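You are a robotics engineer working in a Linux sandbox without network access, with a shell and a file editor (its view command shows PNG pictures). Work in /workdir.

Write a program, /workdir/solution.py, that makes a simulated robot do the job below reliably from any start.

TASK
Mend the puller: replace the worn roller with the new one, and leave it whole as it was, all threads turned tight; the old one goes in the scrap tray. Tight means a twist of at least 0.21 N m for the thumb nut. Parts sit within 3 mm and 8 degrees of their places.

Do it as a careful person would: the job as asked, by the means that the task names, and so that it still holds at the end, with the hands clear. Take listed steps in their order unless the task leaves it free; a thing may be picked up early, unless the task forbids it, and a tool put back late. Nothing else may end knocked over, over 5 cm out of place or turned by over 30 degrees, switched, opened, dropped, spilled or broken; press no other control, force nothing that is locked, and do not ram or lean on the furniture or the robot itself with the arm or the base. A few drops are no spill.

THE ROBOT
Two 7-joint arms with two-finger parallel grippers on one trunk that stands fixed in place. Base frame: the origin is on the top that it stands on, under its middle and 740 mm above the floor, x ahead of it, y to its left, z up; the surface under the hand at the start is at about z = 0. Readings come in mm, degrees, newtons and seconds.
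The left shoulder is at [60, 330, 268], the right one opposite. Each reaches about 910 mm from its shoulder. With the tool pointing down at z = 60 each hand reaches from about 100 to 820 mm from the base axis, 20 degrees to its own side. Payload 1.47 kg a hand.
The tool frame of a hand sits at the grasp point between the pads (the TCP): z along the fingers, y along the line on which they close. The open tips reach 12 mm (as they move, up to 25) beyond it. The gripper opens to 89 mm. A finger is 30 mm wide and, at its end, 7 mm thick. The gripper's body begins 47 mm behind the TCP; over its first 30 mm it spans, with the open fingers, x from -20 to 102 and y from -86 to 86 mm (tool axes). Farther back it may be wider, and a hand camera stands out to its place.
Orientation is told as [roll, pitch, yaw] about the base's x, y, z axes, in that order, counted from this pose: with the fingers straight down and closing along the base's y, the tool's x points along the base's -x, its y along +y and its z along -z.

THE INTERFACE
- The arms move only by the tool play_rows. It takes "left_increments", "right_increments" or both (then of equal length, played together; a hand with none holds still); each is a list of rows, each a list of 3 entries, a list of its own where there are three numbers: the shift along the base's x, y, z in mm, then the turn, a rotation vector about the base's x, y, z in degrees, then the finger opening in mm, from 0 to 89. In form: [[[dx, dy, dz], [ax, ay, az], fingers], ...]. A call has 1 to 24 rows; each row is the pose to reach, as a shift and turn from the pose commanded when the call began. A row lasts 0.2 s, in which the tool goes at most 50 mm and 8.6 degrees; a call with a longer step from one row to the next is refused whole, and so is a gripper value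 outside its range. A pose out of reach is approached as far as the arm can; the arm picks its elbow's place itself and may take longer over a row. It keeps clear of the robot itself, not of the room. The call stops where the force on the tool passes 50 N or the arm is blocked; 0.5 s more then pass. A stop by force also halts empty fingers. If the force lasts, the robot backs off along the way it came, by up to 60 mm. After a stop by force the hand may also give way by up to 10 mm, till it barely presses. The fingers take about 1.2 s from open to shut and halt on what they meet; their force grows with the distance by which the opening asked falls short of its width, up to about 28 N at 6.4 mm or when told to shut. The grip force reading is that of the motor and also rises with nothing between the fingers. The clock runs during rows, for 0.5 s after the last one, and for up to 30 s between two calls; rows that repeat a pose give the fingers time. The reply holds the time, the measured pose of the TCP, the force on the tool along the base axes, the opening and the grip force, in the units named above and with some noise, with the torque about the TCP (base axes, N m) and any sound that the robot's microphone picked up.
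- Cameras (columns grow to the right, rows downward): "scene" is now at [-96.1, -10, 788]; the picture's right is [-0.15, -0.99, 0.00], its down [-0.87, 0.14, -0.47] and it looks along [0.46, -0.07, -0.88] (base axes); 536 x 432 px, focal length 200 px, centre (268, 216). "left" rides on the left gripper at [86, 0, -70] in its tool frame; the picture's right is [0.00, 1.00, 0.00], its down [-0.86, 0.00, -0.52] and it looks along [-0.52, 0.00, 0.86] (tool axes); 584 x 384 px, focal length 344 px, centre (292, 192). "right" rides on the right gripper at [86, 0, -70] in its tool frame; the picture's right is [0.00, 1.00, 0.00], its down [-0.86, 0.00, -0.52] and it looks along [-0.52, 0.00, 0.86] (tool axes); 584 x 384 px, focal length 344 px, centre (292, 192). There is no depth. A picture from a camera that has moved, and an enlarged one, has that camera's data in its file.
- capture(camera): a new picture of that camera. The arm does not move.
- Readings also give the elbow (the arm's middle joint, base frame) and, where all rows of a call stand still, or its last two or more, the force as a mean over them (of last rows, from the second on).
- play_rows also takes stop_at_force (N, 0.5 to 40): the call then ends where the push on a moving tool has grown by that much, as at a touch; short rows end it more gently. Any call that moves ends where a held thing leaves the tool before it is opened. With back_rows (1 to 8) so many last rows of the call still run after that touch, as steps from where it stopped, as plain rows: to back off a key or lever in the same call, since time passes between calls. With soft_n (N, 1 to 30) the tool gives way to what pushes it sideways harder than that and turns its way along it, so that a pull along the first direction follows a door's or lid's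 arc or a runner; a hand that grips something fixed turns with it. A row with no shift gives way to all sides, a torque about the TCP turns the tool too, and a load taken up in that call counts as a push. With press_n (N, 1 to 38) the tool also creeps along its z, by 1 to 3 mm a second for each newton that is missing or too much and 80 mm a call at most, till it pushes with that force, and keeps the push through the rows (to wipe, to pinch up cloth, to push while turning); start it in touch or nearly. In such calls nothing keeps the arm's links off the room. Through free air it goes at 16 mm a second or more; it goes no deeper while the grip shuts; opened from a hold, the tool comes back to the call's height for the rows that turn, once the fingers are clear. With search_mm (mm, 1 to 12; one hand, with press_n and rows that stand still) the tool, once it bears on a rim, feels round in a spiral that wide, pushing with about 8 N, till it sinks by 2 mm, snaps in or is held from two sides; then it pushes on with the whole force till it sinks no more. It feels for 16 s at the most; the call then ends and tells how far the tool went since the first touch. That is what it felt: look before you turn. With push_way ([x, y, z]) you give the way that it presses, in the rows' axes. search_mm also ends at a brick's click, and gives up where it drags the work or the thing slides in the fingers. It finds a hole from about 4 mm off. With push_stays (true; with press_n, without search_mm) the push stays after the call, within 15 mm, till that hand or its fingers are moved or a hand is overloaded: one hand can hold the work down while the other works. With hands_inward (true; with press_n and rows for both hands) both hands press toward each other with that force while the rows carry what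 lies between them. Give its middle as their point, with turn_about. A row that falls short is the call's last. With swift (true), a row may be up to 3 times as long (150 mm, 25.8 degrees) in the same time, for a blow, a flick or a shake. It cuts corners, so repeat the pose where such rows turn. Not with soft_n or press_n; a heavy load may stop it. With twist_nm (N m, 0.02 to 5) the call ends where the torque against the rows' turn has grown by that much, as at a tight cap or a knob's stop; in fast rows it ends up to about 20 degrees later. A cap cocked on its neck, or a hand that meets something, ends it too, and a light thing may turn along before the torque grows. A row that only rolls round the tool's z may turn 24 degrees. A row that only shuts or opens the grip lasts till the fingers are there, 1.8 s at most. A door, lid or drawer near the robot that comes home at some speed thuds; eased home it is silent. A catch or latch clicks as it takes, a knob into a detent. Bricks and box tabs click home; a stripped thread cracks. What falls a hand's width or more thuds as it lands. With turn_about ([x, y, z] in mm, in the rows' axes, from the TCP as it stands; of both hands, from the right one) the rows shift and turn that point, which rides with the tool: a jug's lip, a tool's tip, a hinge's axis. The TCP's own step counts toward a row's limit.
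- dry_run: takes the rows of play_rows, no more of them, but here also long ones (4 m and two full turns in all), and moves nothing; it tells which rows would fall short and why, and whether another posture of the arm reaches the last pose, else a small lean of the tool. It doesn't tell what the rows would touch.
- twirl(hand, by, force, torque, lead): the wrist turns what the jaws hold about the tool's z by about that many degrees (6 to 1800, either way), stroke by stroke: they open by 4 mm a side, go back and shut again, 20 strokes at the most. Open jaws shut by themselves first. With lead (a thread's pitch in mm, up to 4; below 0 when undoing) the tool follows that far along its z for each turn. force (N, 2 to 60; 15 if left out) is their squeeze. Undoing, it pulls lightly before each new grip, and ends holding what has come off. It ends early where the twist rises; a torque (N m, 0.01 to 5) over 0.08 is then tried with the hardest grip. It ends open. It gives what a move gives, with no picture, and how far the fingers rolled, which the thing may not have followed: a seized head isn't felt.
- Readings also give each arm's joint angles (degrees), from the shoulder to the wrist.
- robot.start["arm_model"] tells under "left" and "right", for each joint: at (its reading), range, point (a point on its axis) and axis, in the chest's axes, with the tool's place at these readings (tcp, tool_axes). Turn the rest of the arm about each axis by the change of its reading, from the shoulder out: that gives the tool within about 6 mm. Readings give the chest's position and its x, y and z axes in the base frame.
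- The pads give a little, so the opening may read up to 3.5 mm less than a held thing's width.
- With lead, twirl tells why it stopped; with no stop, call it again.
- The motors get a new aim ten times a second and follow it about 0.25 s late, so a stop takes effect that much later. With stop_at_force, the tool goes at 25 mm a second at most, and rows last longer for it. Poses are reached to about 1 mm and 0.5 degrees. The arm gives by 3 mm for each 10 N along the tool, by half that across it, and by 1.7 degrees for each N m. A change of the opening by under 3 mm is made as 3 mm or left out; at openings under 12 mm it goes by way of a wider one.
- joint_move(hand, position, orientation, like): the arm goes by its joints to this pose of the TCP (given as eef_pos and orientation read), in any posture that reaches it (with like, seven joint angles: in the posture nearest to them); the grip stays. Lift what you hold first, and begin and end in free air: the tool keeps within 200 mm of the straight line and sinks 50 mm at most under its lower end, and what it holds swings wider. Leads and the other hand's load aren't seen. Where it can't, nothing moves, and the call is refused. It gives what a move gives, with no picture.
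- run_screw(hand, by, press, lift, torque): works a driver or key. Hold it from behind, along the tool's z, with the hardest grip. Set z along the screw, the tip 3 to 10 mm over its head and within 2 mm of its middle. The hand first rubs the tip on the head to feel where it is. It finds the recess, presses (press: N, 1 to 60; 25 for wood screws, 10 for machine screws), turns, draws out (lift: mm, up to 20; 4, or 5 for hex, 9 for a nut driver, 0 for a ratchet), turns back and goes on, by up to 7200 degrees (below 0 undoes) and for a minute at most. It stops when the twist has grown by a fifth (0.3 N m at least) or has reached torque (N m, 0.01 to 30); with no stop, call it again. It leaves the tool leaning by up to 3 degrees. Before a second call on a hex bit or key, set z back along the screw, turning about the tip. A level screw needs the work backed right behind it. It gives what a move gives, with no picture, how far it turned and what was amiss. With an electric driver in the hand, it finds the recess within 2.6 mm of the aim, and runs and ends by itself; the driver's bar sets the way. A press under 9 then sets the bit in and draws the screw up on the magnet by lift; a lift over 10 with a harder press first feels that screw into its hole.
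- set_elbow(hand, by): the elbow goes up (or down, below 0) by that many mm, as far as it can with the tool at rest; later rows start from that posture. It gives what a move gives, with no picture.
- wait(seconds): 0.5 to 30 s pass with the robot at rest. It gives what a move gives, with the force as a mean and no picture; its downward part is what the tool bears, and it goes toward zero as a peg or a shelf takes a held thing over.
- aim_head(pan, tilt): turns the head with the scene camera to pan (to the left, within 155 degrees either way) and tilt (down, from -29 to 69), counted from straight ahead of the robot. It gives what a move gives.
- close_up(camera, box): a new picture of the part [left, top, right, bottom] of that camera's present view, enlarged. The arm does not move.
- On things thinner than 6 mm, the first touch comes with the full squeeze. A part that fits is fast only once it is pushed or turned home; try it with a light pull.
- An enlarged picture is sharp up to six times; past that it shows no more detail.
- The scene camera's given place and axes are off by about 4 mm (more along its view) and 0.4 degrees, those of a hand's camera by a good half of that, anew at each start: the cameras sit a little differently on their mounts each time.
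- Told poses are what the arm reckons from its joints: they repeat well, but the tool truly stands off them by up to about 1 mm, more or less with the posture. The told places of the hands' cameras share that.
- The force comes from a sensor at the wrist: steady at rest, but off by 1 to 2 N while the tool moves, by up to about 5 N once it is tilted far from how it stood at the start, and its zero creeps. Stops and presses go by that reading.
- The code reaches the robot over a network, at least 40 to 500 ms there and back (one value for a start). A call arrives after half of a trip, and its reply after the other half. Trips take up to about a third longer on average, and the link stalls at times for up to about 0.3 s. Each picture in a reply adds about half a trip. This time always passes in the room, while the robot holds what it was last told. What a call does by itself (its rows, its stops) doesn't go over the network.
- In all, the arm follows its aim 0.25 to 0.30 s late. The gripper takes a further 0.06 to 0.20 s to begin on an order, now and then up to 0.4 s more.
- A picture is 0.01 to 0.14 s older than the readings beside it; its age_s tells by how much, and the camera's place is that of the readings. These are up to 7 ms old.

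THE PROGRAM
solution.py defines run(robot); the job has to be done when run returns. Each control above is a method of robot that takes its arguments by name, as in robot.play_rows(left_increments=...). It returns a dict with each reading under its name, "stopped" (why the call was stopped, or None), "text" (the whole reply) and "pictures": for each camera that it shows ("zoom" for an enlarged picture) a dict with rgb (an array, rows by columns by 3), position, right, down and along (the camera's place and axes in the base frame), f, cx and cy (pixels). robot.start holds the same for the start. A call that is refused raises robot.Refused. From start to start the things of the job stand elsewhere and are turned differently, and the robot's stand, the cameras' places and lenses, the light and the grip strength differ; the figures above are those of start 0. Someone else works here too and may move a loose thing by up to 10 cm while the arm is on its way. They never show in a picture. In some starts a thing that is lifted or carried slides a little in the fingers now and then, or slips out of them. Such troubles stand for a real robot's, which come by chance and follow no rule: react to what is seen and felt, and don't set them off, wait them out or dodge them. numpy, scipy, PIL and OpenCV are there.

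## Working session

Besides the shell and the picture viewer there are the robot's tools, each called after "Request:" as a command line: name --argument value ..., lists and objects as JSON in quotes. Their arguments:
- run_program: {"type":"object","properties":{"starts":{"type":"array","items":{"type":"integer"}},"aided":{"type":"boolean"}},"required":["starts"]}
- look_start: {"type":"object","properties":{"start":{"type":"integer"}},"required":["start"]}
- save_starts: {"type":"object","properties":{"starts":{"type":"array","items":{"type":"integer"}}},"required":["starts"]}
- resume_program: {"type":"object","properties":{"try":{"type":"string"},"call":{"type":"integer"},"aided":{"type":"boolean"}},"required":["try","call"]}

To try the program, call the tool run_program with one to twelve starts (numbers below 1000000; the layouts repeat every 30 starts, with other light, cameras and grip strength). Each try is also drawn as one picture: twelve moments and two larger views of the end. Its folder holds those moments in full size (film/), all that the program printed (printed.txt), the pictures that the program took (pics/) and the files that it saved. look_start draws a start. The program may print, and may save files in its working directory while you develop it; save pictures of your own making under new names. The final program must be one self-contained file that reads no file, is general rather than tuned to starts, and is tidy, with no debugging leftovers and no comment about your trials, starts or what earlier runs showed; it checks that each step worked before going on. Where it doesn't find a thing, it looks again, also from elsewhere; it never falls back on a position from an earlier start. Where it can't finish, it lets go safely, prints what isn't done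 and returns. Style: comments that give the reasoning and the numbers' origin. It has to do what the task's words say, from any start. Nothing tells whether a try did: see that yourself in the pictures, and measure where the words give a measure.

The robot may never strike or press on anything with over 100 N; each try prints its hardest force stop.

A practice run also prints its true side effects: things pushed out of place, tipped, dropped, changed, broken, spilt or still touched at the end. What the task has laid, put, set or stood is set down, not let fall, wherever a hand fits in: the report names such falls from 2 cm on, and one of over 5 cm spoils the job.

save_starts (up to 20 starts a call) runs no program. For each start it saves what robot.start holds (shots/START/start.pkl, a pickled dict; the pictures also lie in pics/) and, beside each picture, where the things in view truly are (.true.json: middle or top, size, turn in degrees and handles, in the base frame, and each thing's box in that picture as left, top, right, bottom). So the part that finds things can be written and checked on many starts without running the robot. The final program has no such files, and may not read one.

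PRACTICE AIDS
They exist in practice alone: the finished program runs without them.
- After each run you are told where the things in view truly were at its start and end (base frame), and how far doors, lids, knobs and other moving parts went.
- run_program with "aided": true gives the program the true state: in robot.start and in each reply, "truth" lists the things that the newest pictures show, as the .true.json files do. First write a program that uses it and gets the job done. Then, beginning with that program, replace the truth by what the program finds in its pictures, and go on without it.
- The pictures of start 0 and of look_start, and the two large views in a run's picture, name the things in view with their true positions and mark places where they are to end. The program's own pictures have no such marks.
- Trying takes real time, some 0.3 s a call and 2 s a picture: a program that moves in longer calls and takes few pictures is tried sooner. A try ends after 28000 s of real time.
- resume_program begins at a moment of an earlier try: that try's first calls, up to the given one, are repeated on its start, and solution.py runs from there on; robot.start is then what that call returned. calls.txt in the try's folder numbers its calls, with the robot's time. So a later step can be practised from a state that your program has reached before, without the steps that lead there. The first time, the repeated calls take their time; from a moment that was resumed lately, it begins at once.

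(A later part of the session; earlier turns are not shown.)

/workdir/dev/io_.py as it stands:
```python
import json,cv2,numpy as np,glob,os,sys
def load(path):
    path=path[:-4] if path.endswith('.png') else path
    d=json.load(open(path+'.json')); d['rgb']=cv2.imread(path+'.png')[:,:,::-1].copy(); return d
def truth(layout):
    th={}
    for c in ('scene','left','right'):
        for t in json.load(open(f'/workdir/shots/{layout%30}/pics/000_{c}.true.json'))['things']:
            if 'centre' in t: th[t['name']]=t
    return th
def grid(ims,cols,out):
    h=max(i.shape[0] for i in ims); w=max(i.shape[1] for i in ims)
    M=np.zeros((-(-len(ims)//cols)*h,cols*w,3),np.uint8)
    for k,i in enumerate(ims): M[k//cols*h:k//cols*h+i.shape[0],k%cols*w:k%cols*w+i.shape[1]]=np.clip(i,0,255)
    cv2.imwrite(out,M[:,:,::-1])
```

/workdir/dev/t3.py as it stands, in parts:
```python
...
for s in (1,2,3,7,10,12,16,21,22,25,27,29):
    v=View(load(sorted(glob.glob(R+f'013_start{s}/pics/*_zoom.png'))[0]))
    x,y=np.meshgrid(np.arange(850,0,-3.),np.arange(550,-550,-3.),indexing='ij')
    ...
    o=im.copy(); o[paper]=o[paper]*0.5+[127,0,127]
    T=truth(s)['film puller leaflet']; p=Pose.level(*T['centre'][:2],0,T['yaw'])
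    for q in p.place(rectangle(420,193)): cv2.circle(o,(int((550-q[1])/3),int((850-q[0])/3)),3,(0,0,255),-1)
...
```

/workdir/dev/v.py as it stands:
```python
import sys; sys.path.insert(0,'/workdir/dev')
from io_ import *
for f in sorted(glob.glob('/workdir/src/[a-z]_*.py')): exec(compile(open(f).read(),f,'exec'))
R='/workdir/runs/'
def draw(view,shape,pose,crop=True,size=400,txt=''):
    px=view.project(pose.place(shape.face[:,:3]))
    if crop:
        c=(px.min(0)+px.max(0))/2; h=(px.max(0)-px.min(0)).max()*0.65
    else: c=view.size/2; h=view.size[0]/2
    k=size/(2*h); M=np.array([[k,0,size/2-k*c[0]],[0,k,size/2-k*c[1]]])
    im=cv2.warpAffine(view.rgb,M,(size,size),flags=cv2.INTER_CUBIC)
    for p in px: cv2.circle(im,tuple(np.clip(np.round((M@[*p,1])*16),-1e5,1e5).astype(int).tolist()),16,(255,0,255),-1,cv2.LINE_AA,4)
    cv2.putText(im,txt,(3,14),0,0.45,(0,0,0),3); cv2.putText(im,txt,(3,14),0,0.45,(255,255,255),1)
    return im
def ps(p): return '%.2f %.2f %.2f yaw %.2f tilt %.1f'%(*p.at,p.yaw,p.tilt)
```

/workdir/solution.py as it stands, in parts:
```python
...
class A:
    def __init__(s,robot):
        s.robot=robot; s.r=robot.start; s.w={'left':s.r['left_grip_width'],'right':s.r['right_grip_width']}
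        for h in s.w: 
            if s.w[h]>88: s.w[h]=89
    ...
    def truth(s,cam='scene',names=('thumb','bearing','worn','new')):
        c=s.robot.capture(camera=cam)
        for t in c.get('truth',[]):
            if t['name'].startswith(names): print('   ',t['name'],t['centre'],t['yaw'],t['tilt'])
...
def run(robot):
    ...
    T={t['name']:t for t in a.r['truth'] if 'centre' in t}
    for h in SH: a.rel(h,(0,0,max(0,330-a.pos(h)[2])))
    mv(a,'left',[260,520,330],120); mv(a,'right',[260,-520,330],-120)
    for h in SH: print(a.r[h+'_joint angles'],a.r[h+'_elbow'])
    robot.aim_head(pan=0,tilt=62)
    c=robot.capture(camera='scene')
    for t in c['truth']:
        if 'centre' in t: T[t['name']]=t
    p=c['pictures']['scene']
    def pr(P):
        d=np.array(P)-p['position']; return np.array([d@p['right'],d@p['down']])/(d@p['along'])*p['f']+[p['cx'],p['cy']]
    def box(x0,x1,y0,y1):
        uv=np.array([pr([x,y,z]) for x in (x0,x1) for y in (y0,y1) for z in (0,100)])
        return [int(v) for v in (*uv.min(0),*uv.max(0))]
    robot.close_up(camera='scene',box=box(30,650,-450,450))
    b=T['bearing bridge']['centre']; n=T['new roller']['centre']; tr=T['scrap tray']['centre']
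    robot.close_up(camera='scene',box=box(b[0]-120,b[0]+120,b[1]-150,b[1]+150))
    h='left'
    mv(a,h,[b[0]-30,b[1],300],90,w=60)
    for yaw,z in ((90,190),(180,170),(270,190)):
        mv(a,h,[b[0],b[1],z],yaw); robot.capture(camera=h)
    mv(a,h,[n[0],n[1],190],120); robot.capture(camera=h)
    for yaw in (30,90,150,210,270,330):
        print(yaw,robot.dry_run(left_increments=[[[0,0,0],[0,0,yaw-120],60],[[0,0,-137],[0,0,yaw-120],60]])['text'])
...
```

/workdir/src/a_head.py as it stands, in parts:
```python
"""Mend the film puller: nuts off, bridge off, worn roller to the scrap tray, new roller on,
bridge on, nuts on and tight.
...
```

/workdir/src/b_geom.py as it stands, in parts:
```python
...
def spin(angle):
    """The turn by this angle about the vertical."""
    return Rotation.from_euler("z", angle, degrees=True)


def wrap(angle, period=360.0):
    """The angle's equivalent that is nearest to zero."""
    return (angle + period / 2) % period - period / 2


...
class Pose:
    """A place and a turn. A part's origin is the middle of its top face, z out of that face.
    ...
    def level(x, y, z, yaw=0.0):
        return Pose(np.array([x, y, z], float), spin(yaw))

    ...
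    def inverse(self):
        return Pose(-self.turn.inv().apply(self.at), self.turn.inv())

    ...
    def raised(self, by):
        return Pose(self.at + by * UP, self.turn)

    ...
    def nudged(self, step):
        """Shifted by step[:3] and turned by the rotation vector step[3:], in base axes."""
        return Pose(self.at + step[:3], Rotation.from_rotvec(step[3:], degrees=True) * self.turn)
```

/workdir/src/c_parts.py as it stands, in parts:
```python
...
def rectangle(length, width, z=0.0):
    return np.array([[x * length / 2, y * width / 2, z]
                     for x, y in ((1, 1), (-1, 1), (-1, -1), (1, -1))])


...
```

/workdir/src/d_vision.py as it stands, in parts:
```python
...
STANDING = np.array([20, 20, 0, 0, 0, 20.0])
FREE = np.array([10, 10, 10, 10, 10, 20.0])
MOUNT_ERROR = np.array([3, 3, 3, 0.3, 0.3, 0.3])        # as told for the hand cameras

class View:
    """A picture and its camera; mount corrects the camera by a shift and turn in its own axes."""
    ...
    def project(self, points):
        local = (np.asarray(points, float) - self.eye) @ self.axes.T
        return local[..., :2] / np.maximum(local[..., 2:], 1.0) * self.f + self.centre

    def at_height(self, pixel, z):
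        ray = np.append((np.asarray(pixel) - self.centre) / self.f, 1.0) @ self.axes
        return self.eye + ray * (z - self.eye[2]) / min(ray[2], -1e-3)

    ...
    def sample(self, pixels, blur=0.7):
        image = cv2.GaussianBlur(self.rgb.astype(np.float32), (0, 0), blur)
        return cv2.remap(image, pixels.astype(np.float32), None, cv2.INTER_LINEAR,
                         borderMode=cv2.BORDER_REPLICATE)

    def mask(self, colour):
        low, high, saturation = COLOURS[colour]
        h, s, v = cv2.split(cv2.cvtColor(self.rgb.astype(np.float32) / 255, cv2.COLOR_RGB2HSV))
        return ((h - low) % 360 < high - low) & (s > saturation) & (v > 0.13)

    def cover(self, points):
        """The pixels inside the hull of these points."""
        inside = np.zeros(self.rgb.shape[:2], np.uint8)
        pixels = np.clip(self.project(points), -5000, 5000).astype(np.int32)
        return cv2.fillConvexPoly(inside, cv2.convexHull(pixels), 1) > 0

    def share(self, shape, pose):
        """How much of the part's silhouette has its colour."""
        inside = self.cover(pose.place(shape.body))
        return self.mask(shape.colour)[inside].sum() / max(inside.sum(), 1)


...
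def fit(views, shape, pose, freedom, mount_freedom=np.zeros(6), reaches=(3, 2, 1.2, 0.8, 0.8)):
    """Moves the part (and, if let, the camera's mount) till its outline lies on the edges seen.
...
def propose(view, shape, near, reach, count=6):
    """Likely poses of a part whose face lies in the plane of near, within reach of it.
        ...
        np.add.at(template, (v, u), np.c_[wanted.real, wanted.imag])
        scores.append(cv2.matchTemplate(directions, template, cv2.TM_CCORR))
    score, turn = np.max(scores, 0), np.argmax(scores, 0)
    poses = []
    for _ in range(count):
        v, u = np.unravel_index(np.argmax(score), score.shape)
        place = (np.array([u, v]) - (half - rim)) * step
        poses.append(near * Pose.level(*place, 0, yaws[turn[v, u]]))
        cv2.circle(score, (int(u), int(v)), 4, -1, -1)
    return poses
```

View /workdir/view/a.png

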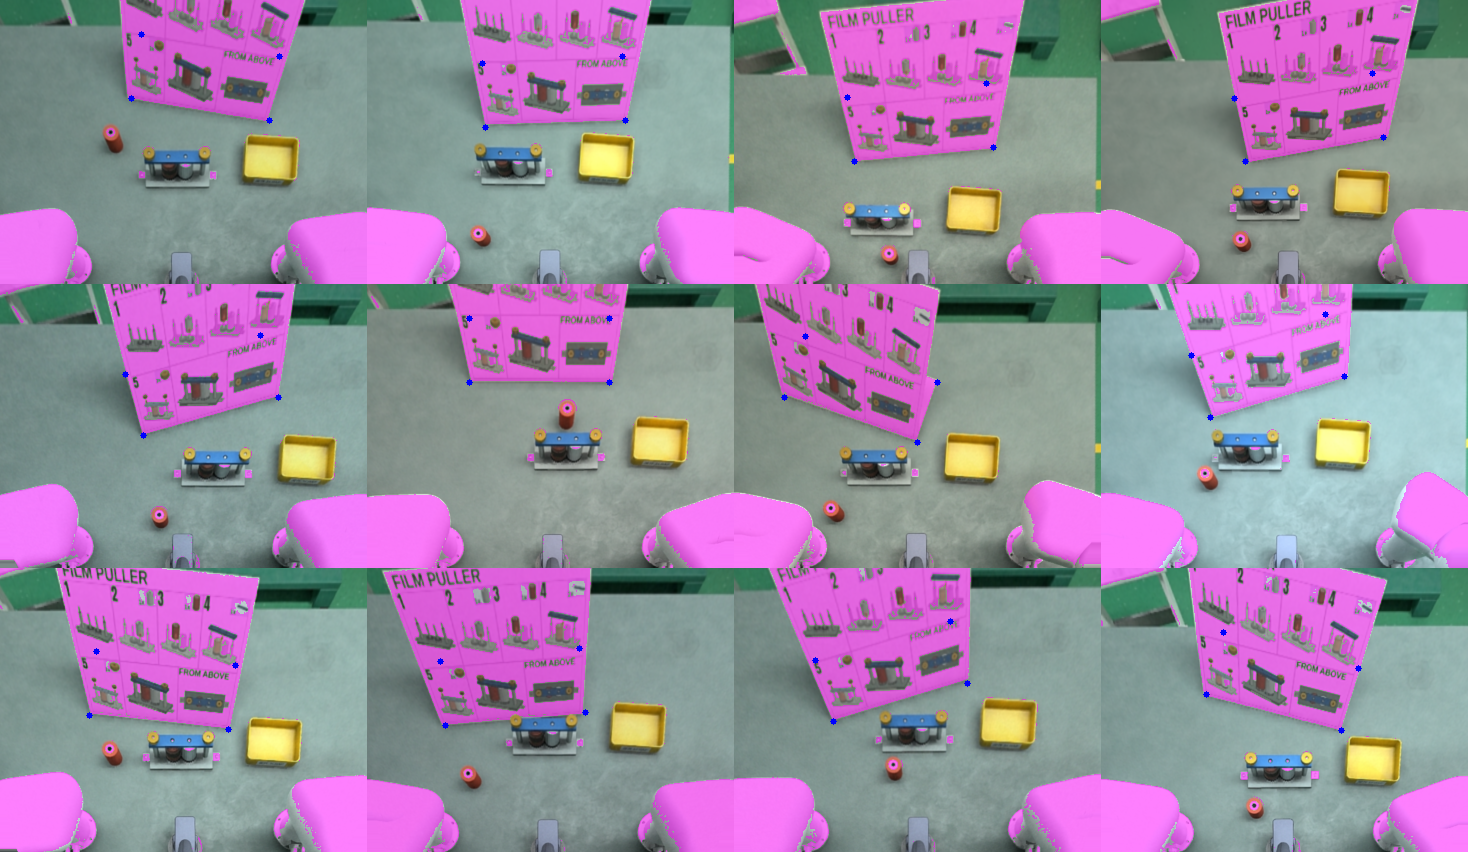

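```bash
cd /workdir; python - <<'E'
import re
p='src/d_vision.py'; s=open(p).read()
s=s.replace("cv2.circle(score, (int(u), int(v)), 4, -1, -1)","cv2.circle(score, (int(u), int(v)), int(10 / step) + 1, -1, -1)")
s+='''
def recognise(view, shape, near, reach, accept=lambda view, pose: True):
    """The part's pose, or None. True parts meet 0.85 of their outline, look-alikes half."""
    for guess in propose(view, shape, near, reach):
        if view.share(shape, guess) > 0.15:         # glare can bleach the rest
            pose, _, quality = fit([view], shape, guess, STANDING)
            if quality > 0.7 and accept(view, pose):
                return pose
    return None


def patches(view, shape, top):
    """Places on the bench that show the part's colour, the likeliest in size first."""
    _, _, stats, middles = cv2.connectedComponentsWithStats(view.mask(shape.colour).astype(np.uint8))
    found = []
    for area, middle in zip(stats[1:, cv2.CC_STAT_AREA], middles[1:]):
        at = view.at_height(middle, top - shape.height / 2)
        if area > 5 and BENCH[0, 0] < at[0] < BENCH[1, 0] and abs(at[1]) < BENCH[1, 1]:
            pose = Pose.level(at[0], at[1], top)
            ratio = area / max(view.cover(pose.place(shape.body)).sum(), 1)
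            if 0.12 < ratio < 4:
                found.append((abs(np.log(ratio)), pose))
    return [pose for _, pose in sorted(found, key=lambda entry: entry[0])]


def redness(view, roller, depth):
    """How much is red of the roller's side that faces the camera, this far under its top."""
    eye = roller.inverse().place(view.eye)
    facing = np.degrees(np.arctan2(eye[1], eye[0]))
    pixels = view.project(roller.place(arc(22, -depth, start=facing - 50, sweep=100)[:, :3]))
    u, v = np.clip(np.round(pixels).astype(int), 0, view.size - 1).T
    return view.mask("red")[v, u].mean()


def find_leaflet(view):
    """The middle of the leaflet's foot, with y pointing behind it; None if there is none.

    Paper is warmer in tint than the bench. Drawn onto the bench's plane, the leaflet's patch
    has the foot as its nearest long side.
    """
    step = 3.0
    x, y = np.meshgrid(np.arange(0, 900, step), np.arange(-600, 600, step))
    image = view.sample(view.project(np.dstack([x, y, 0 * x]))) + 1
    bench = np.median(image[(x > 100) & (x < 450) & (np.abs(y) < 350)], 0)
    r, g, b = np.moveaxis(image / bench, 2, 0)
    paper = (r > 1.07 * g) & (g > 0.95) & (np.abs(b / g - 1) < 0.18)
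    _, labels, stats, middles = cv2.connectedComponentsWithStats(paper.astype(np.uint8))
    area = stats[:, cv2.CC_STAT_AREA] * step ** 2 * (middles[:, 0] * step > 400)    # not an arm
    area[0] = 0
    if area.max() < 150 ** 2:
        return None
    inside = labels == np.argmax(area)
    hull = cv2.convexHull(np.c_[x[inside], y[inside]].astype(np.float32))
    corners = cv2.approxPolyDP(hull, 12, True)[:, 0]
    sides = [(a, b) for a, b in zip(corners, np.roll(corners, -1, 0)) if gap(a, b) > 150]
    a, b = sorted(min(sides, key=lambda side: side[0][0] + side[1][0]), key=lambda p: -p[1])
    return Pose.level(*(a + b) / 2, 0, np.degrees(np.arctan2(*(b - a)[::-1])))

'''
s=s.replace('''MOUNT_ERROR =''','''BENCH = np.array([[-100, -600], [780, 600]])            # the corners of what the arms reach
MOUNT_ERROR =''')
open(p,'w').write(s)
E
cat > src/e_arm.py <<'E'

# ------------------------------------------------------------------------------ moving

HOVER = 180.0       # TCP height for travel: a held roller's foot passes 15 mm over the nuts
PARKED = 330.0      # over the leaflet's top
TOUCH = 4.0         # N; twice the force reading's error in motion


class Failure(Exception):
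    """A step cannot be done."""


class Dropped(Exception):
    """The held part has left the fingers."""


class Arm:
    """One arm. Rows count from the commanded pose, so that is kept here as the aim."""

    def __init__(self, robot, side):
        self.robot, self.side = robot, side
        self.sign = 1 if side == "left" else -1
        self.reply = robot.start
        self.shoulder = np.add(self.reply["chest position"],
                               self.reply["arm_model"][side]["point"][0])
        self.aim = self.pose
        self.opening = 89.0
        self.load = None            # the part in the fingers
        self.mount = np.zeros(6)    # the camera's error
        self.puller = None          # the puller as this arm reckons it

    def read(self, name):
        return np.array(self.reply[f"{self.side}_{name}"], float)

    @property
    def pose(self):
        return Pose(self.read("eef_pos"),
                    Rotation.from_euler("xyz", self.read("orientation"), degrees=True))

    def polar(self, at):
        x, y = at[:2] - self.shoulder[:2]
        return np.hypot(x, y), np.degrees(np.arctan2(y, x))

    def wrist(self, pose):
        """The hand's yaw from the line out of the shoulder. The last joint is in the middle of
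        its range at 180 and cannot pass through 0."""
        return (pose.yaw - self.polar(pose.at)[1]) % 360

    def hand_at(self, at, wrist):
        return Pose.level(*at, self.polar(at)[1] + wrist)

    def route(self, goal):
        """Poses from the aim to the goal, on an arc round the shoulder (which keeps off the
        arm's own foot) and turning the way that the wrist can."""
        def coordinates(pose, wrist):
            lean = (spin(-pose.yaw) * pose.turn).as_rotvec(degrees=True)
            return np.r_[self.polar(pose.at), pose.at[2], wrist, lean]

        joint = 180 + self.sign * self.read("joint angles")[6]
        start = coordinates(self.aim, joint + wrap(self.wrist(self.aim) - joint))
        way = coordinates(goal, self.wrist(goal)) - start
        length = np.linalg.norm([way[0], np.radians(way[1]) * (start[0] + max(way[0], 0)), way[2]])
        angle = np.hypot(way[1] + way[3], np.linalg.norm(way[4:]))
        count = int(max(length / 35, angle / 7.4)) + 1      # 24 rows stay under half a turn
        poses = []
        for radius, bearing, z, wrist, *lean in np.linspace(start, start + way, count + 1)[1:]:
            x, y, _ = self.shoulder + spin(bearing).apply([radius, 0, 0])
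            poses.append(Pose(np.array([x, y, z]),
                              spin(bearing + wrist) * Rotation.from_rotvec(lean, degrees=True)))
        return poses

    def steps(self, poses):
        return [np.r_[pose.at - self.aim.at,
                      (pose.turn * self.aim.turn.inv()).as_rotvec(degrees=True)] for pose in poses]

    def rows(self, steps):
        return {f"{self.side}_increments":
                [[step[:3].tolist(), step[3:].tolist(), float(self.opening)] for step in steps]}

    def play(self, steps, **options):
        """Plays the steps (shift and rotation vector each) and tells why they stopped, if so."""
        self.reply = self.robot.play_rows(**self.rows(steps), **options)
        self.aim = self.aim.nudged(steps[-1])
        if self.reply["stopped"] or np.linalg.norm(self.aim.at - self.pose.at) > 5:
            self.aim = self.pose
        if self.load and not self.holds(self.load):
            self.load = None
            raise Dropped
        return self.reply["stopped"]

    def holds(self, part):
        return -6 < self.read("grip_width") - part.width < 3    # the pads give up to 3.5 mm

    def reaches(self, *goals):
        """Whether the arm can go to the first pose, and straight on through the others."""
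        route = self.route(goals[0])
        poses = route[::-1][::len(route) // 16 + 1][::-1] + list(goals[1:])
        try:
            return "fall short" not in self.robot.dry_run(**self.rows(self.steps(poses)))["text"]
        except self.robot.Refused:
            return False

    def go(self, goal):
        """A move through free air."""
        poses = self.route(goal)
        for first in range(0, len(poses), 24):
            stopped = self.play(self.steps(poses[first:first + 24]))
            if stopped:
                raise Failure(f"the {self.side} arm was stopped: {stopped}")
        if np.linalg.norm(self.pose.at - goal.at) > 5:
            raise Failure(f"the {self.side} arm does not reach {goal.at.round()}")
        # Each move lands a little off at random, so readings only nudge the aim.
        self.aim = self.aim.nudged(0.3 * self.steps([self.pose])[0])

    def rise(self, z=HOVER):
        if self.aim.at[2] < z - 2:
            self.go(self.aim.at_height(z))

    def travel(self, goal):
        """Up, across, and down to the goal's height."""
        self.rise()
        self.go(goal)

    def park(self):
        """Out to the side, clear of the other arm and out of the head camera's way."""
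        place = self.hand_at(self.shoulder * [1, 1, 0] + [200, 190 * self.sign, PARKED],
                             180 + 75 * self.sign)
        if gap(self.aim.at, place.at) > 20:
            self.rise(PARKED)
            self.go(place)

    def feel(self, z, slow=0.0):
        """Up or down to z, the last slow mm at 5 mm a second; tells whether it touched."""
        way = z - self.aim.at[2]
        slow = min(slow, abs(way))
        fast = abs(way) - slow
        marks = np.r_[np.linspace(0, fast, int(np.ceil(fast / 45)) + 1)[1:],
                      np.linspace(fast, abs(way), min(int(np.ceil(slow)), 19) + 1)[1:]]
        steps = [np.r_[np.sign(way) * mark * UP, 0, 0, 0] for mark in marks]
        return bool(steps and self.play(steps, stop_at_force=TOUCH))

    def sink(self, z, slow=0.0, beyond=0.0):
        """Down to z, feeling on for beyond mm; tells how far above z the hand was held up.

        A stop may be only a chamfer pushing the part aside. The hand gives way at each stop,
        so it goes on from there for as long as it gains.
        """
        while True:
            before = self.pose.at[2]
            touched = self.feel(z - beyond, slow + beyond)
            left = self.pose.at[2] - z
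            if not touched or left < 1 or before - self.pose.at[2] < 0.7:
                return left

    def roll(self, angle, rise=0.0, **options):
        """Turns the hand about the vertical, at the 24 degrees a row that pure rolls may take."""
        count = int(abs(angle) / 23.9) + 1
        return self.play([np.array([0, 0, rise, 0, 0, angle]) * (k + 1) / count
                          for k in range(count)], **options)

    def fingers(self, opening):
        self.load = None
        if opening != self.opening:
            self.opening = opening
            self.play([np.zeros(6)])

    def grip(self, part):
        self.fingers(0.0)
        self.load = part if self.holds(part) else None
        return self.load is not None

    def view(self):
        return View(self.robot.capture(camera=self.side)["pictures"][self.side], self.mount)


def enlarge(robot, camera, view, points):
    """A close-up of the part of the camera's whole view that these points span."""
    pixels = view.project(points)
    middle = (pixels.min(0) + pixels.max(0)) / 2
    half = view.size / 2 * np.clip((np.ptp(pixels, axis=0) / view.size).max(), 1 / 6, 1)
    middle = np.clip(middle, half, view.size - half)
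    box = [int(round(value)) for value in (*(middle - half), *(middle + half))]
    return View(robot.close_up(camera=camera, box=box)["pictures"]["zoom"], view.mount)


def around(pose, radius):
    return pose.place(rectangle(2 * radius, 2 * radius))


def clearance(hand, boxes, pillars):
    """The least distance between the boxes (x from, x to, half width, underside; in the hand's
    frame, endless upward) and the upright pillars (x, y, radius, top)."""
    x, y, top = hand.inverse().place(pillars[:, [0, 1, 3]]).T
    least = np.inf
    for x_from, x_to, half, underside in boxes:
        beside = np.hypot(np.maximum(0, np.maximum(x_from - x, x - x_to)),
                          np.maximum(0, np.abs(y) - half)) - pillars[:, 2]
        least = min(least, np.maximum(beside, underside - top).min())
    return least


def hand_boxes(opening):
    """Finger tips, finger links and the camera's bracket, from the gripper's told sizes."""
    return [(-16, 16, opening / 2 + 14, -25), (-20, 20, opening / 2 + 41, 5), (-102, 20, 45, 47)]

E
cat > src/f_job.py <<'E'

# ------------------------------------------------------------------------------ the job

TRIES = 6
STROKE, STROKE_FROM = 230.0, 65.0       # the wrist's sweep for a nut keeps 40 degrees off its stops
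STROKE_RISE = PITCH * STROKE / 360
THREAD = 7.0                            # a nut rests this far over its seat where its thread starts
PIN_TOPS = {NUT: 108.0, BRIDGE: 108.0, ROLLER: 92.0}    # of the studs and the shaft
# The nuts need 0.21 N m. One that was turned to a reading of 0.3 holds 0.25, and the fingers
# slip from about 0.4 on; the second figure is for a weak grip.
TORQUES = (0.36, 0.36, 0.29, 0.29)


@dataclass(eq=False)
class Part:
    name: str
    shape: Shape
    width: float            # between the fingers
    hold: float             # the TCP's height over its top; the tips reach 25 mm lower
    seat: Pose = None       # its place in the puller's frame
    pose: Pose = None       # where it was last seen loose on the bench

    @property
    def opening(self):
        return self.width + 20

    def pillars(self):
        top = self.pose.at[2]
        if self.shape is BRIDGE:
            return [(*self.pose.place([x, 0, 0])[:2], 19, top) for x in range(-75, 76, 25)]
        if self.shape is TRAY:
            return [(*self.pose.place([x, y, 0])[:2], 27, top)
                    for x in range(-54, 55, 27) for y in range(-39, 40, 26)]
        return [(*self.pose.at[:2], self.shape.radius, top)]


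class Job:
    def __init__(self, robot):
        self.robot = robot
        self.arms = [Arm(robot, "left"), Arm(robot, "right")]
        self.main = None            # the arm on the tray's side works at the puller
        self.puller = self.leaflet = None
        self.head_mount = np.zeros(6)
        # The tips stay 2 mm over what a nut or the bridge lies on, and take a roller's upper half.
        self.nuts = [Part("thumb nut", NUT, 30, 11.5, Pose.level(x, 0, NUT_TOP - BRIDGE_TOP))
                     for x in (STUD_X, -STUD_X)]
        self.bridge = Part("bridge", BRIDGE, 30, 17, Pose.level(0, 0, 0))
        seat = Pose.level(SHAFT_X, 0, ROLLER_TOP - BRIDGE_TOP)
        self.worn = Part("worn roller", ROLLER, 44, -7, seat)
        self.new = Part("new roller", ROLLER, 44, -7, seat)
        self.tray = Part("scrap tray", TRAY, 0, 0)
        self.parts = self.nuts + [self.bridge, self.worn, self.new, self.tray]

    # ---- finding things

    def overview(self):
        """The head camera's whole view and a close-up of the bench, with the arms out of it."""
        for arm in self.arms:
            arm.park()
        self.robot.aim_head(pan=0, tilt=62)     # looks at the middle of the bench
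        whole = View(self.robot.capture(camera="scene")["pictures"]["scene"], self.head_mount)
        corners = np.array([[x, y, 0] for x in (0, 700) for y in (-480, 480)])
        return whole, enlarge(self.robot, "scene", whole, corners)

    def on_leaflet(self, at):
        """Whether a thing seen there would be only one of the leaflet's drawings."""
        if self.leaflet is None:
            return False
        along, behind, _ = self.leaflet.inverse().place(at)
        return behind > 10 and abs(along) < 210 + 0.25 * behind

    def could_be(self, part):
        """A test that tells this part from those that look like it."""
        def accept(view, pose):
            twins = [other for other in self.parts
                     if other is not part and other.shape is part.shape and other.pose]
            if self.on_leaflet(pose.at) or any(gap(pose.at, t.pose.at) < 20 for t in twins):
                return False
            if part.shape is ROLLER and gap(view.eye, pose.at) > 60:    # its side is in view
                return (redness(view, pose, 30) < 0.5) == (part is self.worn)   # the black band
            return True
        return accept

    def spot(self, views, shape, top, accept=lambda view, pose: True):
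        """Looks closely at each patch of the part's colour in the head camera's views."""
        whole, bench = views
        for view in (bench, whole):
            for near in [p for p in patches(view, shape, top) if not self.on_leaflet(p.at)][:5]:
                close = enlarge(self.robot, "scene", whole, around(near, shape.radius + 60))
                pose = recognise(close, shape, near, 45, accept)
                if pose:
                    return pose
        return None

    def scan(self, shape, top, accept=lambda view, pose: True):
        """Goes over the bench with the hand cameras, for what the head camera cannot see."""
        for x, y in itertools.product((200, 340), (-400, -240, -80, 80, 240, 400)):
            arm = self.arms[0 if y > 0 else 1]
            hand = arm.hand_at(np.array([x, y, PARKED]), 180)
            if arm.reaches(hand):
                self.use(arm).rise(PARKED)
                arm.go(hand)
                view = arm.view()
                for near in patches(view, shape, top)[:5]:
                    pose = recognise(view, shape, near, 45, accept)
                    if pose:
                        return pose
        return None

    def search(self, part, views=None):
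        """Finds a loose part anywhere on the bench."""
        wanted = part.shape, part.shape.height, self.could_be(part)
        part.pose = self.spot(views or self.overview(), *wanted) or self.scan(*wanted)
        if part.pose is None:
            raise Failure(f"the {part.name} is not to be found")

    def look(self, arm, part, reach):
        """The part's pose as the hand camera sees it near where it was, or None."""
        view = arm.view()
        pose = recognise(view, part.shape, part.pose, reach, self.could_be(part))
        if pose and part.shape is ROLLER:       # the bore's corners need more pixels
            close = enlarge(self.robot, arm.side, view, around(pose, 30))
            pose = fit([close], ROLLER, pose, STANDING)[0]
        return pose

    def survey(self):
        """Finds everything roughly from the head, then the puller exactly from each hand."""
        views = self.overview()
        self.leaflet = find_leaflet(views[1])
        rough = self.spot(views, PULLER, BRIDGE_TOP) or self.scan(PULLER, BRIDGE_TOP)
        if rough is None:
            raise Failure("the puller is not to be found")
        self.search(self.tray, views)
        self.search(self.new, views)
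        self.arms.sort(key=lambda arm: -gap(arm.shoulder, self.tray.pose.at))
        self.main = self.arms[-1]
        for arm in self.arms:
            self.calibrate(arm, rough)
        self.arms.sort(key=lambda arm: -arm.sign)
        self.puller = self.main.puller
        if self.puller is None:
            raise Failure("the puller cannot be measured")
        # The head camera is up to 12 mm off at the bench; the puller tells by how much.
        error = self.puller.at - rough.at
        self.head_mount[:3] = views[0].axes @ error
        for pose in (self.leaflet, self.tray.pose, self.new.pose):
            if pose:
                pose.at = pose.at + error

    def along(self, arm, pose):
        """The hand's pose over this one with the fingers closing across its x, the easier way."""
        hands = [Pose.level(*pose.at, pose.yaw + turn) for turn in (0, 180)]
        return min(hands, key=lambda hand: abs(arm.wrist(hand) - 180))

    def calibrate(self, arm, rough):
        """Fits the puller and the camera's mount together, from three sides.

        The mount's error turns with the hand and the puller does not, which tells them apart.
        The puller's x is made to point at the worn roller, the red one of the two.
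        """
        middle = self.along(arm, rough.at_height(HOVER + 10))
        views, poses = [], []
        for turn in (-90, 0, 90):
            hand = middle * Pose.level(0, 0, 0, turn)
            if arm.reaches(hand):
                self.use(arm).rise()
                arm.go(hand.at_height(max(arm.aim.at[2], hand.at[2])))
                arm.go(hand)
                view = arm.view()
                pose = propose(view, PULLER, rough, 30, 1)[0]
                poses.append(fit([view], PULLER, pose, STANDING)[0])
                views.append(view)
        if len(views) < 2:
            return
        guess = Pose((poses[0].at + poses[-1].at) / 2, poses[0].turn)
        puller, mount, quality = fit(views, PULLER, guess, STANDING, MOUNT_ERROR,
                                     (6, 5, 4, 3, 2, 1.2, 0.8, 0.8))
        if quality > 0.8:
            ends = [puller * Pose.level(0, 0, 0, turn) for turn in (0, 180)]
            arm.mount = mount
            arm.puller = max(ends, key=lambda end: sum(
                redness(view, end * self.worn.seat, depth) for view in views for depth in (5, 50)))

    # ---- room for the hand

    def use(self, arm):
        for other in self.arms:
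            if other is not arm:
                other.park()
        return arm

    def pillars(self, but):
        """What stands on the bench, as upright cylinders (x, y, radius, top)."""
        rows = [(0, 0, 80, 999)] + [(*arm.shoulder[:2], 85, 999) for arm in self.arms]
        for x in range(-112, 113, 16):      # the puller: its tabs, base plate and upper works
            at = self.puller.place([x, 0, 0])[:2]
            rows.append((*at, 44 if abs(x) < 90 else 18, 15))
            if abs(x) < 85:
                rows.append((*at, 23 if abs(x) < 40 else 16, NUT_TOP))
        if self.leaflet:                    # 420 wide, 265 high, leaning back by 1 in 2
            rows += [(*self.leaflet.place([x, z / 2, 0])[:2], 15, z + 30)
                     for x in range(-210, 211, 30) for z in range(0, 265, 40)]
        for part in self.parts:
            if part.pose and part is not but:
                rows += part.pillars()
        return np.array(rows, float)

    def free_place(self, arm, part):
        """A hand's pose that sets the part on open bench near the puller."""
        pillars = self.pillars(part)
        half = np.abs(part.shape.body[:, :2]).max(0)
        boxes = hand_boxes(part.opening)
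        berth = [(-half[0], half[0], half[1], -999)]
        options = []
        for x, y in itertools.product(range(100, 500, 20), range(-480, 481, 20)):
            at = np.array([x, y, part.shape.height + part.hold], float)
            if 260 < arm.polar(at)[0] < 620 and gap(at, self.puller.at) < 330 \
                    and not self.on_leaflet(at):
                for wrist in (135, 180, 225):
                    hand = arm.hand_at(at, wrist)
                    room = min(clearance(hand, boxes, pillars), 25) \
                        + min(clearance(hand, berth, pillars), 55)
                    options.append((room - 0.05 * gap(at, self.puller.at), hand))
        for _, hand in sorted(options, key=lambda option: -option[0])[:40:2]:
            if arm.reaches(hand.at_height(HOVER), hand):
                return hand
        raise Failure(f"there is no room to put the {part.name} down")

    def best_grasp(self, part):
        """An arm and its hand's pose on the loose part, with room around and within reach.

        The part's x comes to lie along the hand's, as it has to in the puller.
        """
        pillars, options = self.pillars(part), []
        for arm in self.arms:
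            for turn in np.arange(0, 360, part.shape.symmetry or 30):
                hand = part.pose * Pose.level(0, 0, part.hold, turn)
                strain = abs(arm.wrist(hand) - 180)
                room = clearance(hand, hand_boxes(part.opening), pillars)
                if arm.puller and strain < 150 and room > -8:       # the model has that to spare
                    options.append((min(room, 20) - strain / 30 + 8 * (arm is self.main), arm, hand))
        for _, arm, hand in sorted(options, key=lambda option: -option[0]):
            if arm.reaches(hand.at_height(HOVER), hand):
                return arm, hand
        raise Failure(f"no hand can get at the {part.name}")

    # ---- picking up and putting down

    def pick(self, part):
        """Grips a loose part; gives the arm and the part's pose in its hand.

        Someone may shift the part meanwhile, so it is looked at from above and again from close.
        """
        for _ in range(2 * TRIES):
            arm, hand = self.best_grasp(part)
            self.use(arm).travel(hand.at_height(HOVER))
            arm.fingers(part.opening)
            close = part.pose.at[2] + 45        # the tips are then 20 mm over the part
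            for reach in (130, 20):
                seen = self.look(arm, part, reach)
                if seen is None:
                    if reach > 100:
                        self.search(part)
                    break
                turn = wrap(seen.yaw - hand.yaw, part.shape.symmetry) if part.shape.symmetry else 0
                shifted = gap(seen.at, hand.at) > 15 or abs(turn) > 12
                part.pose = seen
                if shifted:
                    break
                hand = Pose.level(*seen.at + part.hold * UP, hand.yaw + turn)
                arm.go(hand.at_height(arm.aim.at[2]))
                if reach > 100 and arm.sink(close) > 2:
                    break
            else:
                if arm.sink(hand.at[2], 5) < 2.5 and arm.grip(part):
                    held = self.in_hand(arm, part, hand.inverse() * Pose(part.pose.at, hand.turn))
                    if held:
                        part.pose = None
                        return arm, held
                arm.fingers(part.opening)
        raise Failure(f"the {part.name} cannot be picked up")

    def in_hand(self, arm, part, expected):
        """The part's pose in the hand, taking its height there as expected; None if not seen."""
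        guess = arm.pose * expected
        view = arm.view()
        if part.shape is not BRIDGE:
            view = enlarge(self.robot, arm.side, view, around(guess, part.shape.radius + 8))
        pose, _, quality = fit([view], part.shape, guess, STANDING)
        return arm.pose.inverse() * pose if quality > 0.6 else None

    def let_go(self, arm, part):
        arm.fingers(part.opening)
        arm.rise()

    def put_down(self, arm, part):
        """Sets the held part on a free place of the bench."""
        hand = self.free_place(arm, part)
        arm.travel(hand.at_height(HOVER))
        left = arm.sink(hand.at[2], 12, 4)
        if left > 15:
            raise Failure(f"something is in the way of the {part.name}")
        part.pose = (arm.pose * Pose.level(0, 0, -part.hold)).at_height(part.shape.height)
        self.let_go(arm, part)

    # ---- taking apart

    def reach_down(self, arm, part, hand):
        """Brings the open fingers round a part that sits in the puller."""
        self.use(arm).travel(hand.at_height(HOVER))
        arm.fingers(part.opening)
        arm.go(hand.raised(30))
        if arm.sink(hand.at[2], 5) > 2.5:
            raise Failure(f"the fingers do not get round the {part.name}")

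    def regrip(self, arm, nut, wrist, height):
        """Lets the nut go, swings the hand back and grips again, height over the nut's seat."""
        hand = arm.hand_at((arm.puller * nut.seat).at + (nut.hold + height) * UP, wrist)
        arm.fingers(nut.width + 10)
        arm.roll(wrist - arm.wrist(arm.aim), hand.at[2] - arm.aim.at[2])
        if gap(arm.aim.at, hand.at) > 0.3 or arm.aim.tilt > 0.3:
            arm.go(hand)
        if not arm.grip(nut):
            raise Failure("the thumb nut is not between the fingers")

    def nut_height(self, arm, nut, expected):
        """How far the nut on its stud stands over its seat, as the camera sees it."""
        seat = arm.puller * nut.seat
        view = arm.view()
        fits = [fit([view], NUT, seat.raised(height), np.array([0.1, 0.1, 5, 0, 0, 0]))
                for height in (expected, expected - 3, expected + 3)]
        pose, _, quality = max(fits, key=lambda result: result[2])
        return pose.at[2] - seat.at[2] if quality > 0.6 else None

    def unscrew(self, nut):
        """Turns the nut off in strokes, the hand rising with the thread, till a pull frees it."""
        arm = self.main
        self.reach_down(arm, nut, arm.hand_at((arm.puller * nut.seat).at + nut.hold * UP,
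                                              STROKE_FROM))
        height = 0.0
        for _ in range(25):         # 10 strokes do if the fingers never slip
            self.regrip(arm, nut, STROKE_FROM, height)
            arm.roll(STROKE, STROKE_RISE)
            if abs(arm.read("moment")[2]) < 0.1:        # else it is still fast and they slipped
                height = min(height + STROKE_RISE, THREAD + 0.5)
            if height > THREAD and not arm.feel(arm.aim.at[2] + 12, 12):
                return self.put_down(arm, nut)
        raise Failure("a thumb nut does not come off")

    def lift_off(self, part, travel):
        """Grips a part in the puller and draws it up off its pins."""
        arm = self.main
        hand = self.along(arm, (arm.puller * part.seat).raised(part.hold))
        self.reach_down(arm, part, Pose.level(*hand.at, self.along(arm, arm.puller).yaw))
        if not arm.grip(part):
            raise Failure(f"the {part.name} is not between the fingers")
        for _ in range(TRIES):      # at each stop the hand gives way to the pins
            if not arm.feel(hand.at[2] + travel):
                return arm
        raise Failure(f"the {part.name} sticks")

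    def take_bridge_off(self):
        self.put_down(self.lift_off(self.bridge, 30), self.bridge)

    def scrap_worn_roller(self):
        """Notes how the worn roller's bore is turned on the shaft, and sets it in the tray."""
        arm, worn = self.main, self.worn
        seat = arm.puller * worn.seat
        arm.travel(self.along(arm, seat.at_height(HOVER)))
        view = enlarge(self.robot, arm.side, arm.view(), around(seat, 30))
        seen = recognise(view, ROLLER, seat, 5)
        if seen:
            self.new.seat = worn.seat * Pose.level(0, 0, 0, wrap(seen.yaw - seat.yaw, 60))
        self.lift_off(worn, 75)
        for _ in range(TRIES):
            hand = self.along(arm, self.tray.pose.at_height(ROLLER.height + 4 + worn.hold))
            arm.travel(hand.at_height(HOVER))
            seen = self.look(arm, self.tray, 130)
            if seen is None:
                self.search(self.tray)
            elif gap(seen.at, hand.at) > 12:
                self.tray.pose = seen
            elif arm.sink(hand.at[2], 12, 5) < 15:
                worn.pose = arm.pose * Pose.level(0, 0, -worn.hold)
                return self.let_go(arm, worn)
        raise Failure("the worn roller cannot be set in the tray")

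    # ---- putting together

    def offer(self, part):
        """Fetches a part and holds it just over its pins; gives the arm and its final pose."""
        for _ in range(TRIES):
            arm, held = self.pick(part)
            seat = arm.puller * part.seat
            yaw = (arm.hand_at(seat.at, STROKE_FROM + STROKE) if part.shape is NUT
                   else self.along(arm, arm.puller)).yaw
            if part.shape.symmetry:
                yaw += wrap(seat.yaw - held.yaw - yaw, part.shape.symmetry)
            hand = Pose.level(*seat.at - spin(yaw).apply(held.at), yaw)
            over = PIN_TOPS[part.shape] + 8 - (seat.at[2] - part.shape.height)
            arm.travel(hand.at_height(HOVER))
            arm.go(hand.raised(over))
            now = self.in_hand(arm, part, held)
            if now and gap(now.at, held.at) < 0.7:
                return arm, hand
            self.put_down(arm, part)        # it has slid in the fingers: grip it afresh
        raise Failure(f"the {part.name} keeps sliding in the fingers")

    def fit_new_roller(self):
        arm, hand = self.offer(self.new)
        left = arm.sink(hand.at[2] + 55, 12)
        left = arm.sink(hand.at[2], 28, 3)
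        if left > 2:
            raise Failure("the new roller does not go down its shaft")
        self.let_go(arm, self.new)

    def fit_bridge(self):
        arm, hand = self.offer(self.bridge)
        left = arm.sink(hand.at[2], 30, 3)
        if left > 2:
            raise Failure("the bridge does not go down its studs")
        self.let_go(arm, self.bridge)

    def screw_on(self, nut):
        arm, hand = self.offer(nut)
        left = arm.sink(hand.at[2] + THREAD, 14, 3)
        if left > 2.5:
            raise Failure("a thumb nut does not go onto its stud")
        height = THREAD
        for _ in range(25):
            stopped = arm.roll(-STROKE, -STROKE_RISE, twist_nm=0.1)
            height = max(height - STROKE_RISE, 0)
            if stopped:
                seen = self.nut_height(arm, nut, height)
                if seen is not None and seen < 1:
                    return self.tighten(arm, nut)
            self.regrip(arm, nut, STROKE_FROM + STROKE, height)
        raise Failure("a thumb nut does not screw down")

    def tighten(self, arm, nut):
        for torque in TORQUES:
            self.regrip(arm, nut, 240, 0)
            arm.reply = self.robot.twirl(hand=arm.side, by=90, force=28, torque=torque, lead=PITCH)
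            arm.aim, arm.load, arm.opening = arm.pose, None, float(arm.read("grip_width"))
            if "rose to the torque" in arm.reply["text"]:
                return self.let_go(arm, nut)
        raise Failure("a thumb nut does not get tight")

    def steps(self):
        first, second = self.nuts
        return [("find the parts", self.survey),
                ("take the first nut off", lambda: self.unscrew(first)),
                ("take the second nut off", lambda: self.unscrew(second)),
                ("take the bridge off", self.take_bridge_off),
                ("put the worn roller in the tray", self.scrap_worn_roller),
                ("fit the new roller", self.fit_new_roller),
                ("fit the bridge", self.fit_bridge),
                ("screw the first nut tight", lambda: self.screw_on(first)),
                ("screw the second nut tight", lambda: self.screw_on(second))]


def run(robot):
    job = Job(robot)
    steps = job.steps()
    for done, (name, step) in enumerate(steps):
        try:
            step()
        except (Failure, Dropped, robot.Refused) as trouble:
            print(f"Stopped: {trouble!r}. Not done: " + "; ".join(s[0] for s in steps[done:]))
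            return
    for arm in job.arms:
        arm.park()
    print("The puller is mended.")
E
cat > dev/harness.py <<'E'


# ======================================================== development harness (not in the final file)
import time as _time, traceback as _tb
np.set_printoptions(precision=2, suppress=True, linewidth=200)
_log = open("log.txt", "w")
_S = {"n": 0, "t": 0.0, "truth": {}, "job": None}
def _L(*a):
    print("%4d %6.1f" % (_S["n"], _S["t"]), *a, file=_log, flush=True)
def _fmt(x):
    if isinstance(x, Pose): return "<%.2f %.2f %.2f y%.1f t%.1f>" % (*x.at, x.yaw, x.tilt)
    if isinstance(x, Arm): return x.side
    if isinstance(x, Part): return x.name
    if isinstance(x, Shape): return {NUT: "NUT", ROLLER: "ROLLER", BRIDGE: "BRIDGE", PULLER: "PULLER", TRAY: "TRAY"}.get(x, "shape")
    if isinstance(x, (tuple, list)): return "(" + " ".join(map(_fmt, x)) + ")"
    if isinstance(x, float): return "%.2f" % x
    if isinstance(x, View): return "view"
    if isinstance(x, Job): return ""
    if callable(x): return "fn"
    return str(x)
class _Spy:
    def __init__(s, robot): s._r = robot; s.start = robot.start; s.Refused = robot.Refused
    def __getattr__(s, name):
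        f = getattr(s._r, name)
        def call(**k):
            _S["n"] += 1
            try: r = f(**k)
            except s.Refused as e:
                _L("  REFUSED", name, e); raise
            _S["t"] = r.get("t", _S["t"])
            side = k.get("hand") or ("left" if "left_increments" in k else "right" if "right_increments" in k else None)
            opts = {a: b for a, b in k.items() if not a.endswith("increments")}
            if name == "dry_run":
                _L("  dry", side, r["text"][:110].replace("\n", " "))
            elif side and side + "_eef_pos" in r:
                rows = k.get(side + "_increments")
                extra = [l[:150] for l in r["text"].split("\n") if not l.startswith(("t:", "left_", "right_", "chest", "head pan"))]
                _L("  ", name[:4], side[0], (len(rows), np.array(rows[-1][0]), np.array(rows[-1][1]), rows[-1][2]) if rows else "", opts or "",
                   "->", r[side + "_eef_pos"], r[side + "_orientation"], "F", r[side + "_contact_force"], "M", r[side + "_moment"][2],
                   "w", r[side + "_grip_width"], "j7", r[side + "_joint angles"][6], extra or "")
            else:
                _L("  ", name, opts, "; ".join("%s %s y%s t%s" % (t["name"], t["centre"], t["yaw"], t["tilt"]) for t in r.get("truth", [])
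                   if "centre" in t and _S["truth"].get((t["name"], tuple(t["centre"]))) != (t["yaw"], t["tilt"])))
                for t in r.get("truth", []):
                    if "centre" in t: _S["truth"][t["name"], tuple(t["centre"])] = (t["yaw"], t["tilt"])
            return r
        return call
def _wrap(owner, name, enter=False):
    f = getattr(owner, name) if owner else globals()[name]
    def g(*a, **k):
        if enter: _L(">>", name, _fmt(a))
        try: r = f(*a, **k)
        except Exception as e:
            _L("!!", name, repr(e)); raise
        if name == "fit": _L("   fit", _fmt(a[1]), _fmt(r[0]), "q%.2f" % r[2], r[1] if len(a) > 4 else "")
        elif name == "go": _L("   land", a[0].pose.at - a[1].at)
        elif r is not None: _L("<<", name, _fmt(a), "=", _fmt(r))
        return r
    if owner: setattr(owner, name, g)
    else: globals()[name] = g
for _n in ("fit", "find_leaflet"): _wrap(None, _n)
for _n in ("go", "sink"): _wrap(Arm, _n)
for _n, _f in list(vars(Job).items()):
    if callable(_f) and _n not in ("__init__", "steps", "along", "on_leaflet", "could_be", "pillars", "use", "regrip"):
        _wrap(Job, _n, _n not in ("look", "in_hand", "nut_height", "best_grasp", "free_place"))
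_run = run
def run(robot):
    try: _run(_Spy(robot))
    except Exception:
        _L(_tb.format_exc()); print(_tb.format_exc()[-600:])
    print("t=%.0f calls=%d" % (_S["t"], _S["n"]))
E
cat > build.sh <<'E'
#!/bin/bash
cd /workdir
cat src/[a-z]_*.py > solution.py
[ "$1" != final ] && cat dev/harness.py >> solution.py
[ -n "$2" ] && cat $2 >> solution.py
python -c "import ast;ast.parse(open('solution.py').read())" && wc -l solution.py
E
chmod +x build.sh; ./build.sh dev
cat > dev/t4.py <<'E'
from v import *
for s in (1,2,3,7,10,12,16,21,22,25,27,29):
    fs=sorted(glob.glob(R+f'013_start{s}/pics/*_zoom.png')); v=View(load(fs[0])); z=View(load(fs[1]))
    T=truth(s); t=T['film puller leaflet']; foot=Pose.level(*t['centre'][:2],0,t['yaw']).place([0,-96,0])
    l=find_leaflet(v)
    pp=patches(v,PULLER,94); p=recognise(z,PULLER,pp[0],45)
    print(s,'leaflet',(l.at-foot).round(),round(l.yaw-t['yaw']),'puller',len(pp),p and (p.at[:2]-T['bearing bridge']['centre'][:2]).round(), p and round(fit([z],PULLER,p,STANDING)[2],2),
      'roller',[(q.at[:2]-T['new roller']['centre'][:2]).round().tolist() for q in patches(v,ROLLER,60)][:3],'tray',[(q.at[:2]-T['scrap tray']['centre'][:2]).round().tolist() for q in patches(v,TRAY,40)])
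E
python dev/t4.py
```

```text
1116 solution.py
1 leaflet [ 3. 10.  0.] 0 puller 1 [-4.  8.] 1.0 roller [[-6.0, 10.0], [176.0, -202.0]] tray [[-0.0, 7.0]]
2 leaflet [8. 1. 0.] -1 puller 1 [4. 1.] 1.0 roller [[3.0, 3.0], [417.0, -174.0], [625.0, -267.0]] tray [[4.0, -1.0]]
3 leaflet [ 5. -2.  0.] -1 puller 1 [ 1. -4.] 0.96 roller [[2.0, -3.0], [367.0, -64.0], [559.0, -152.0]] tray [[1.0, -4.0]]
7 leaflet [  3. -11.   0.] 0 puller 1 [-2. -9.] 0.99 roller [[-3.0, -11.0], [335.0, -191.0], [542.0, -285.0]] tray [[1.0, -13.0]]
10 leaflet [8. 1. 0.] 0 puller 4 [1. 3.] 1.0 roller [[1.0, 3.0], [370.0, -100.0], [591.0, -181.0]] tray [[3.0, 0.0]]
12 leaflet [ 8. -5.  0.] 0 puller 1 [ 0. -4.] 1.0 roller [[-1.0, -5.0], [189.0, 111.0]] tray [[5.0, -8.0]]
16 leaflet [12.  3.  0.] 0 puller 1 [4. 5.] 1.0 roller [[3.0, 5.0], [370.0, 7.0], [536.0, -71.0]] tray [[8.0, 3.0]]
21 leaflet [ 4. -8.  0.] 0 puller 4 [-2. -8.] 0.99 roller [[-2.0, -8.0], [309.0, -167.0]] tray [[0.0, -14.0]]
22 leaflet [ 8. -0.  0.] 0 puller 4 [ 3. -2.] 0.95 roller [[1.0, -5.0], [178.0, -100.0], [354.0, -186.0]] tray [[8.0, -2.0]]
25 leaflet [ 3. 12.  0.] -1 puller 1 [-3.  8.] 1.0 roller [[-4.0, 8.0], [240.0, -57.0], [435.0, -120.0]] tray [[1.0, 6.0]]
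27 leaflet [14.  2.  0.] 1 puller 1 [6. 1.] 1.0 roller [[3.0, -0.0], [276.0, 36.0], [500.0, -17.0]] tray [[13.0, -4.0]]
29 leaflet [4. 5. 0.] 1 puller 4 [-1.  5.] 1.0 roller [[-2.0, 5.0], [365.0, -11.0], [531.0, -116.0]] tray [[3.0, 3.0]]
```

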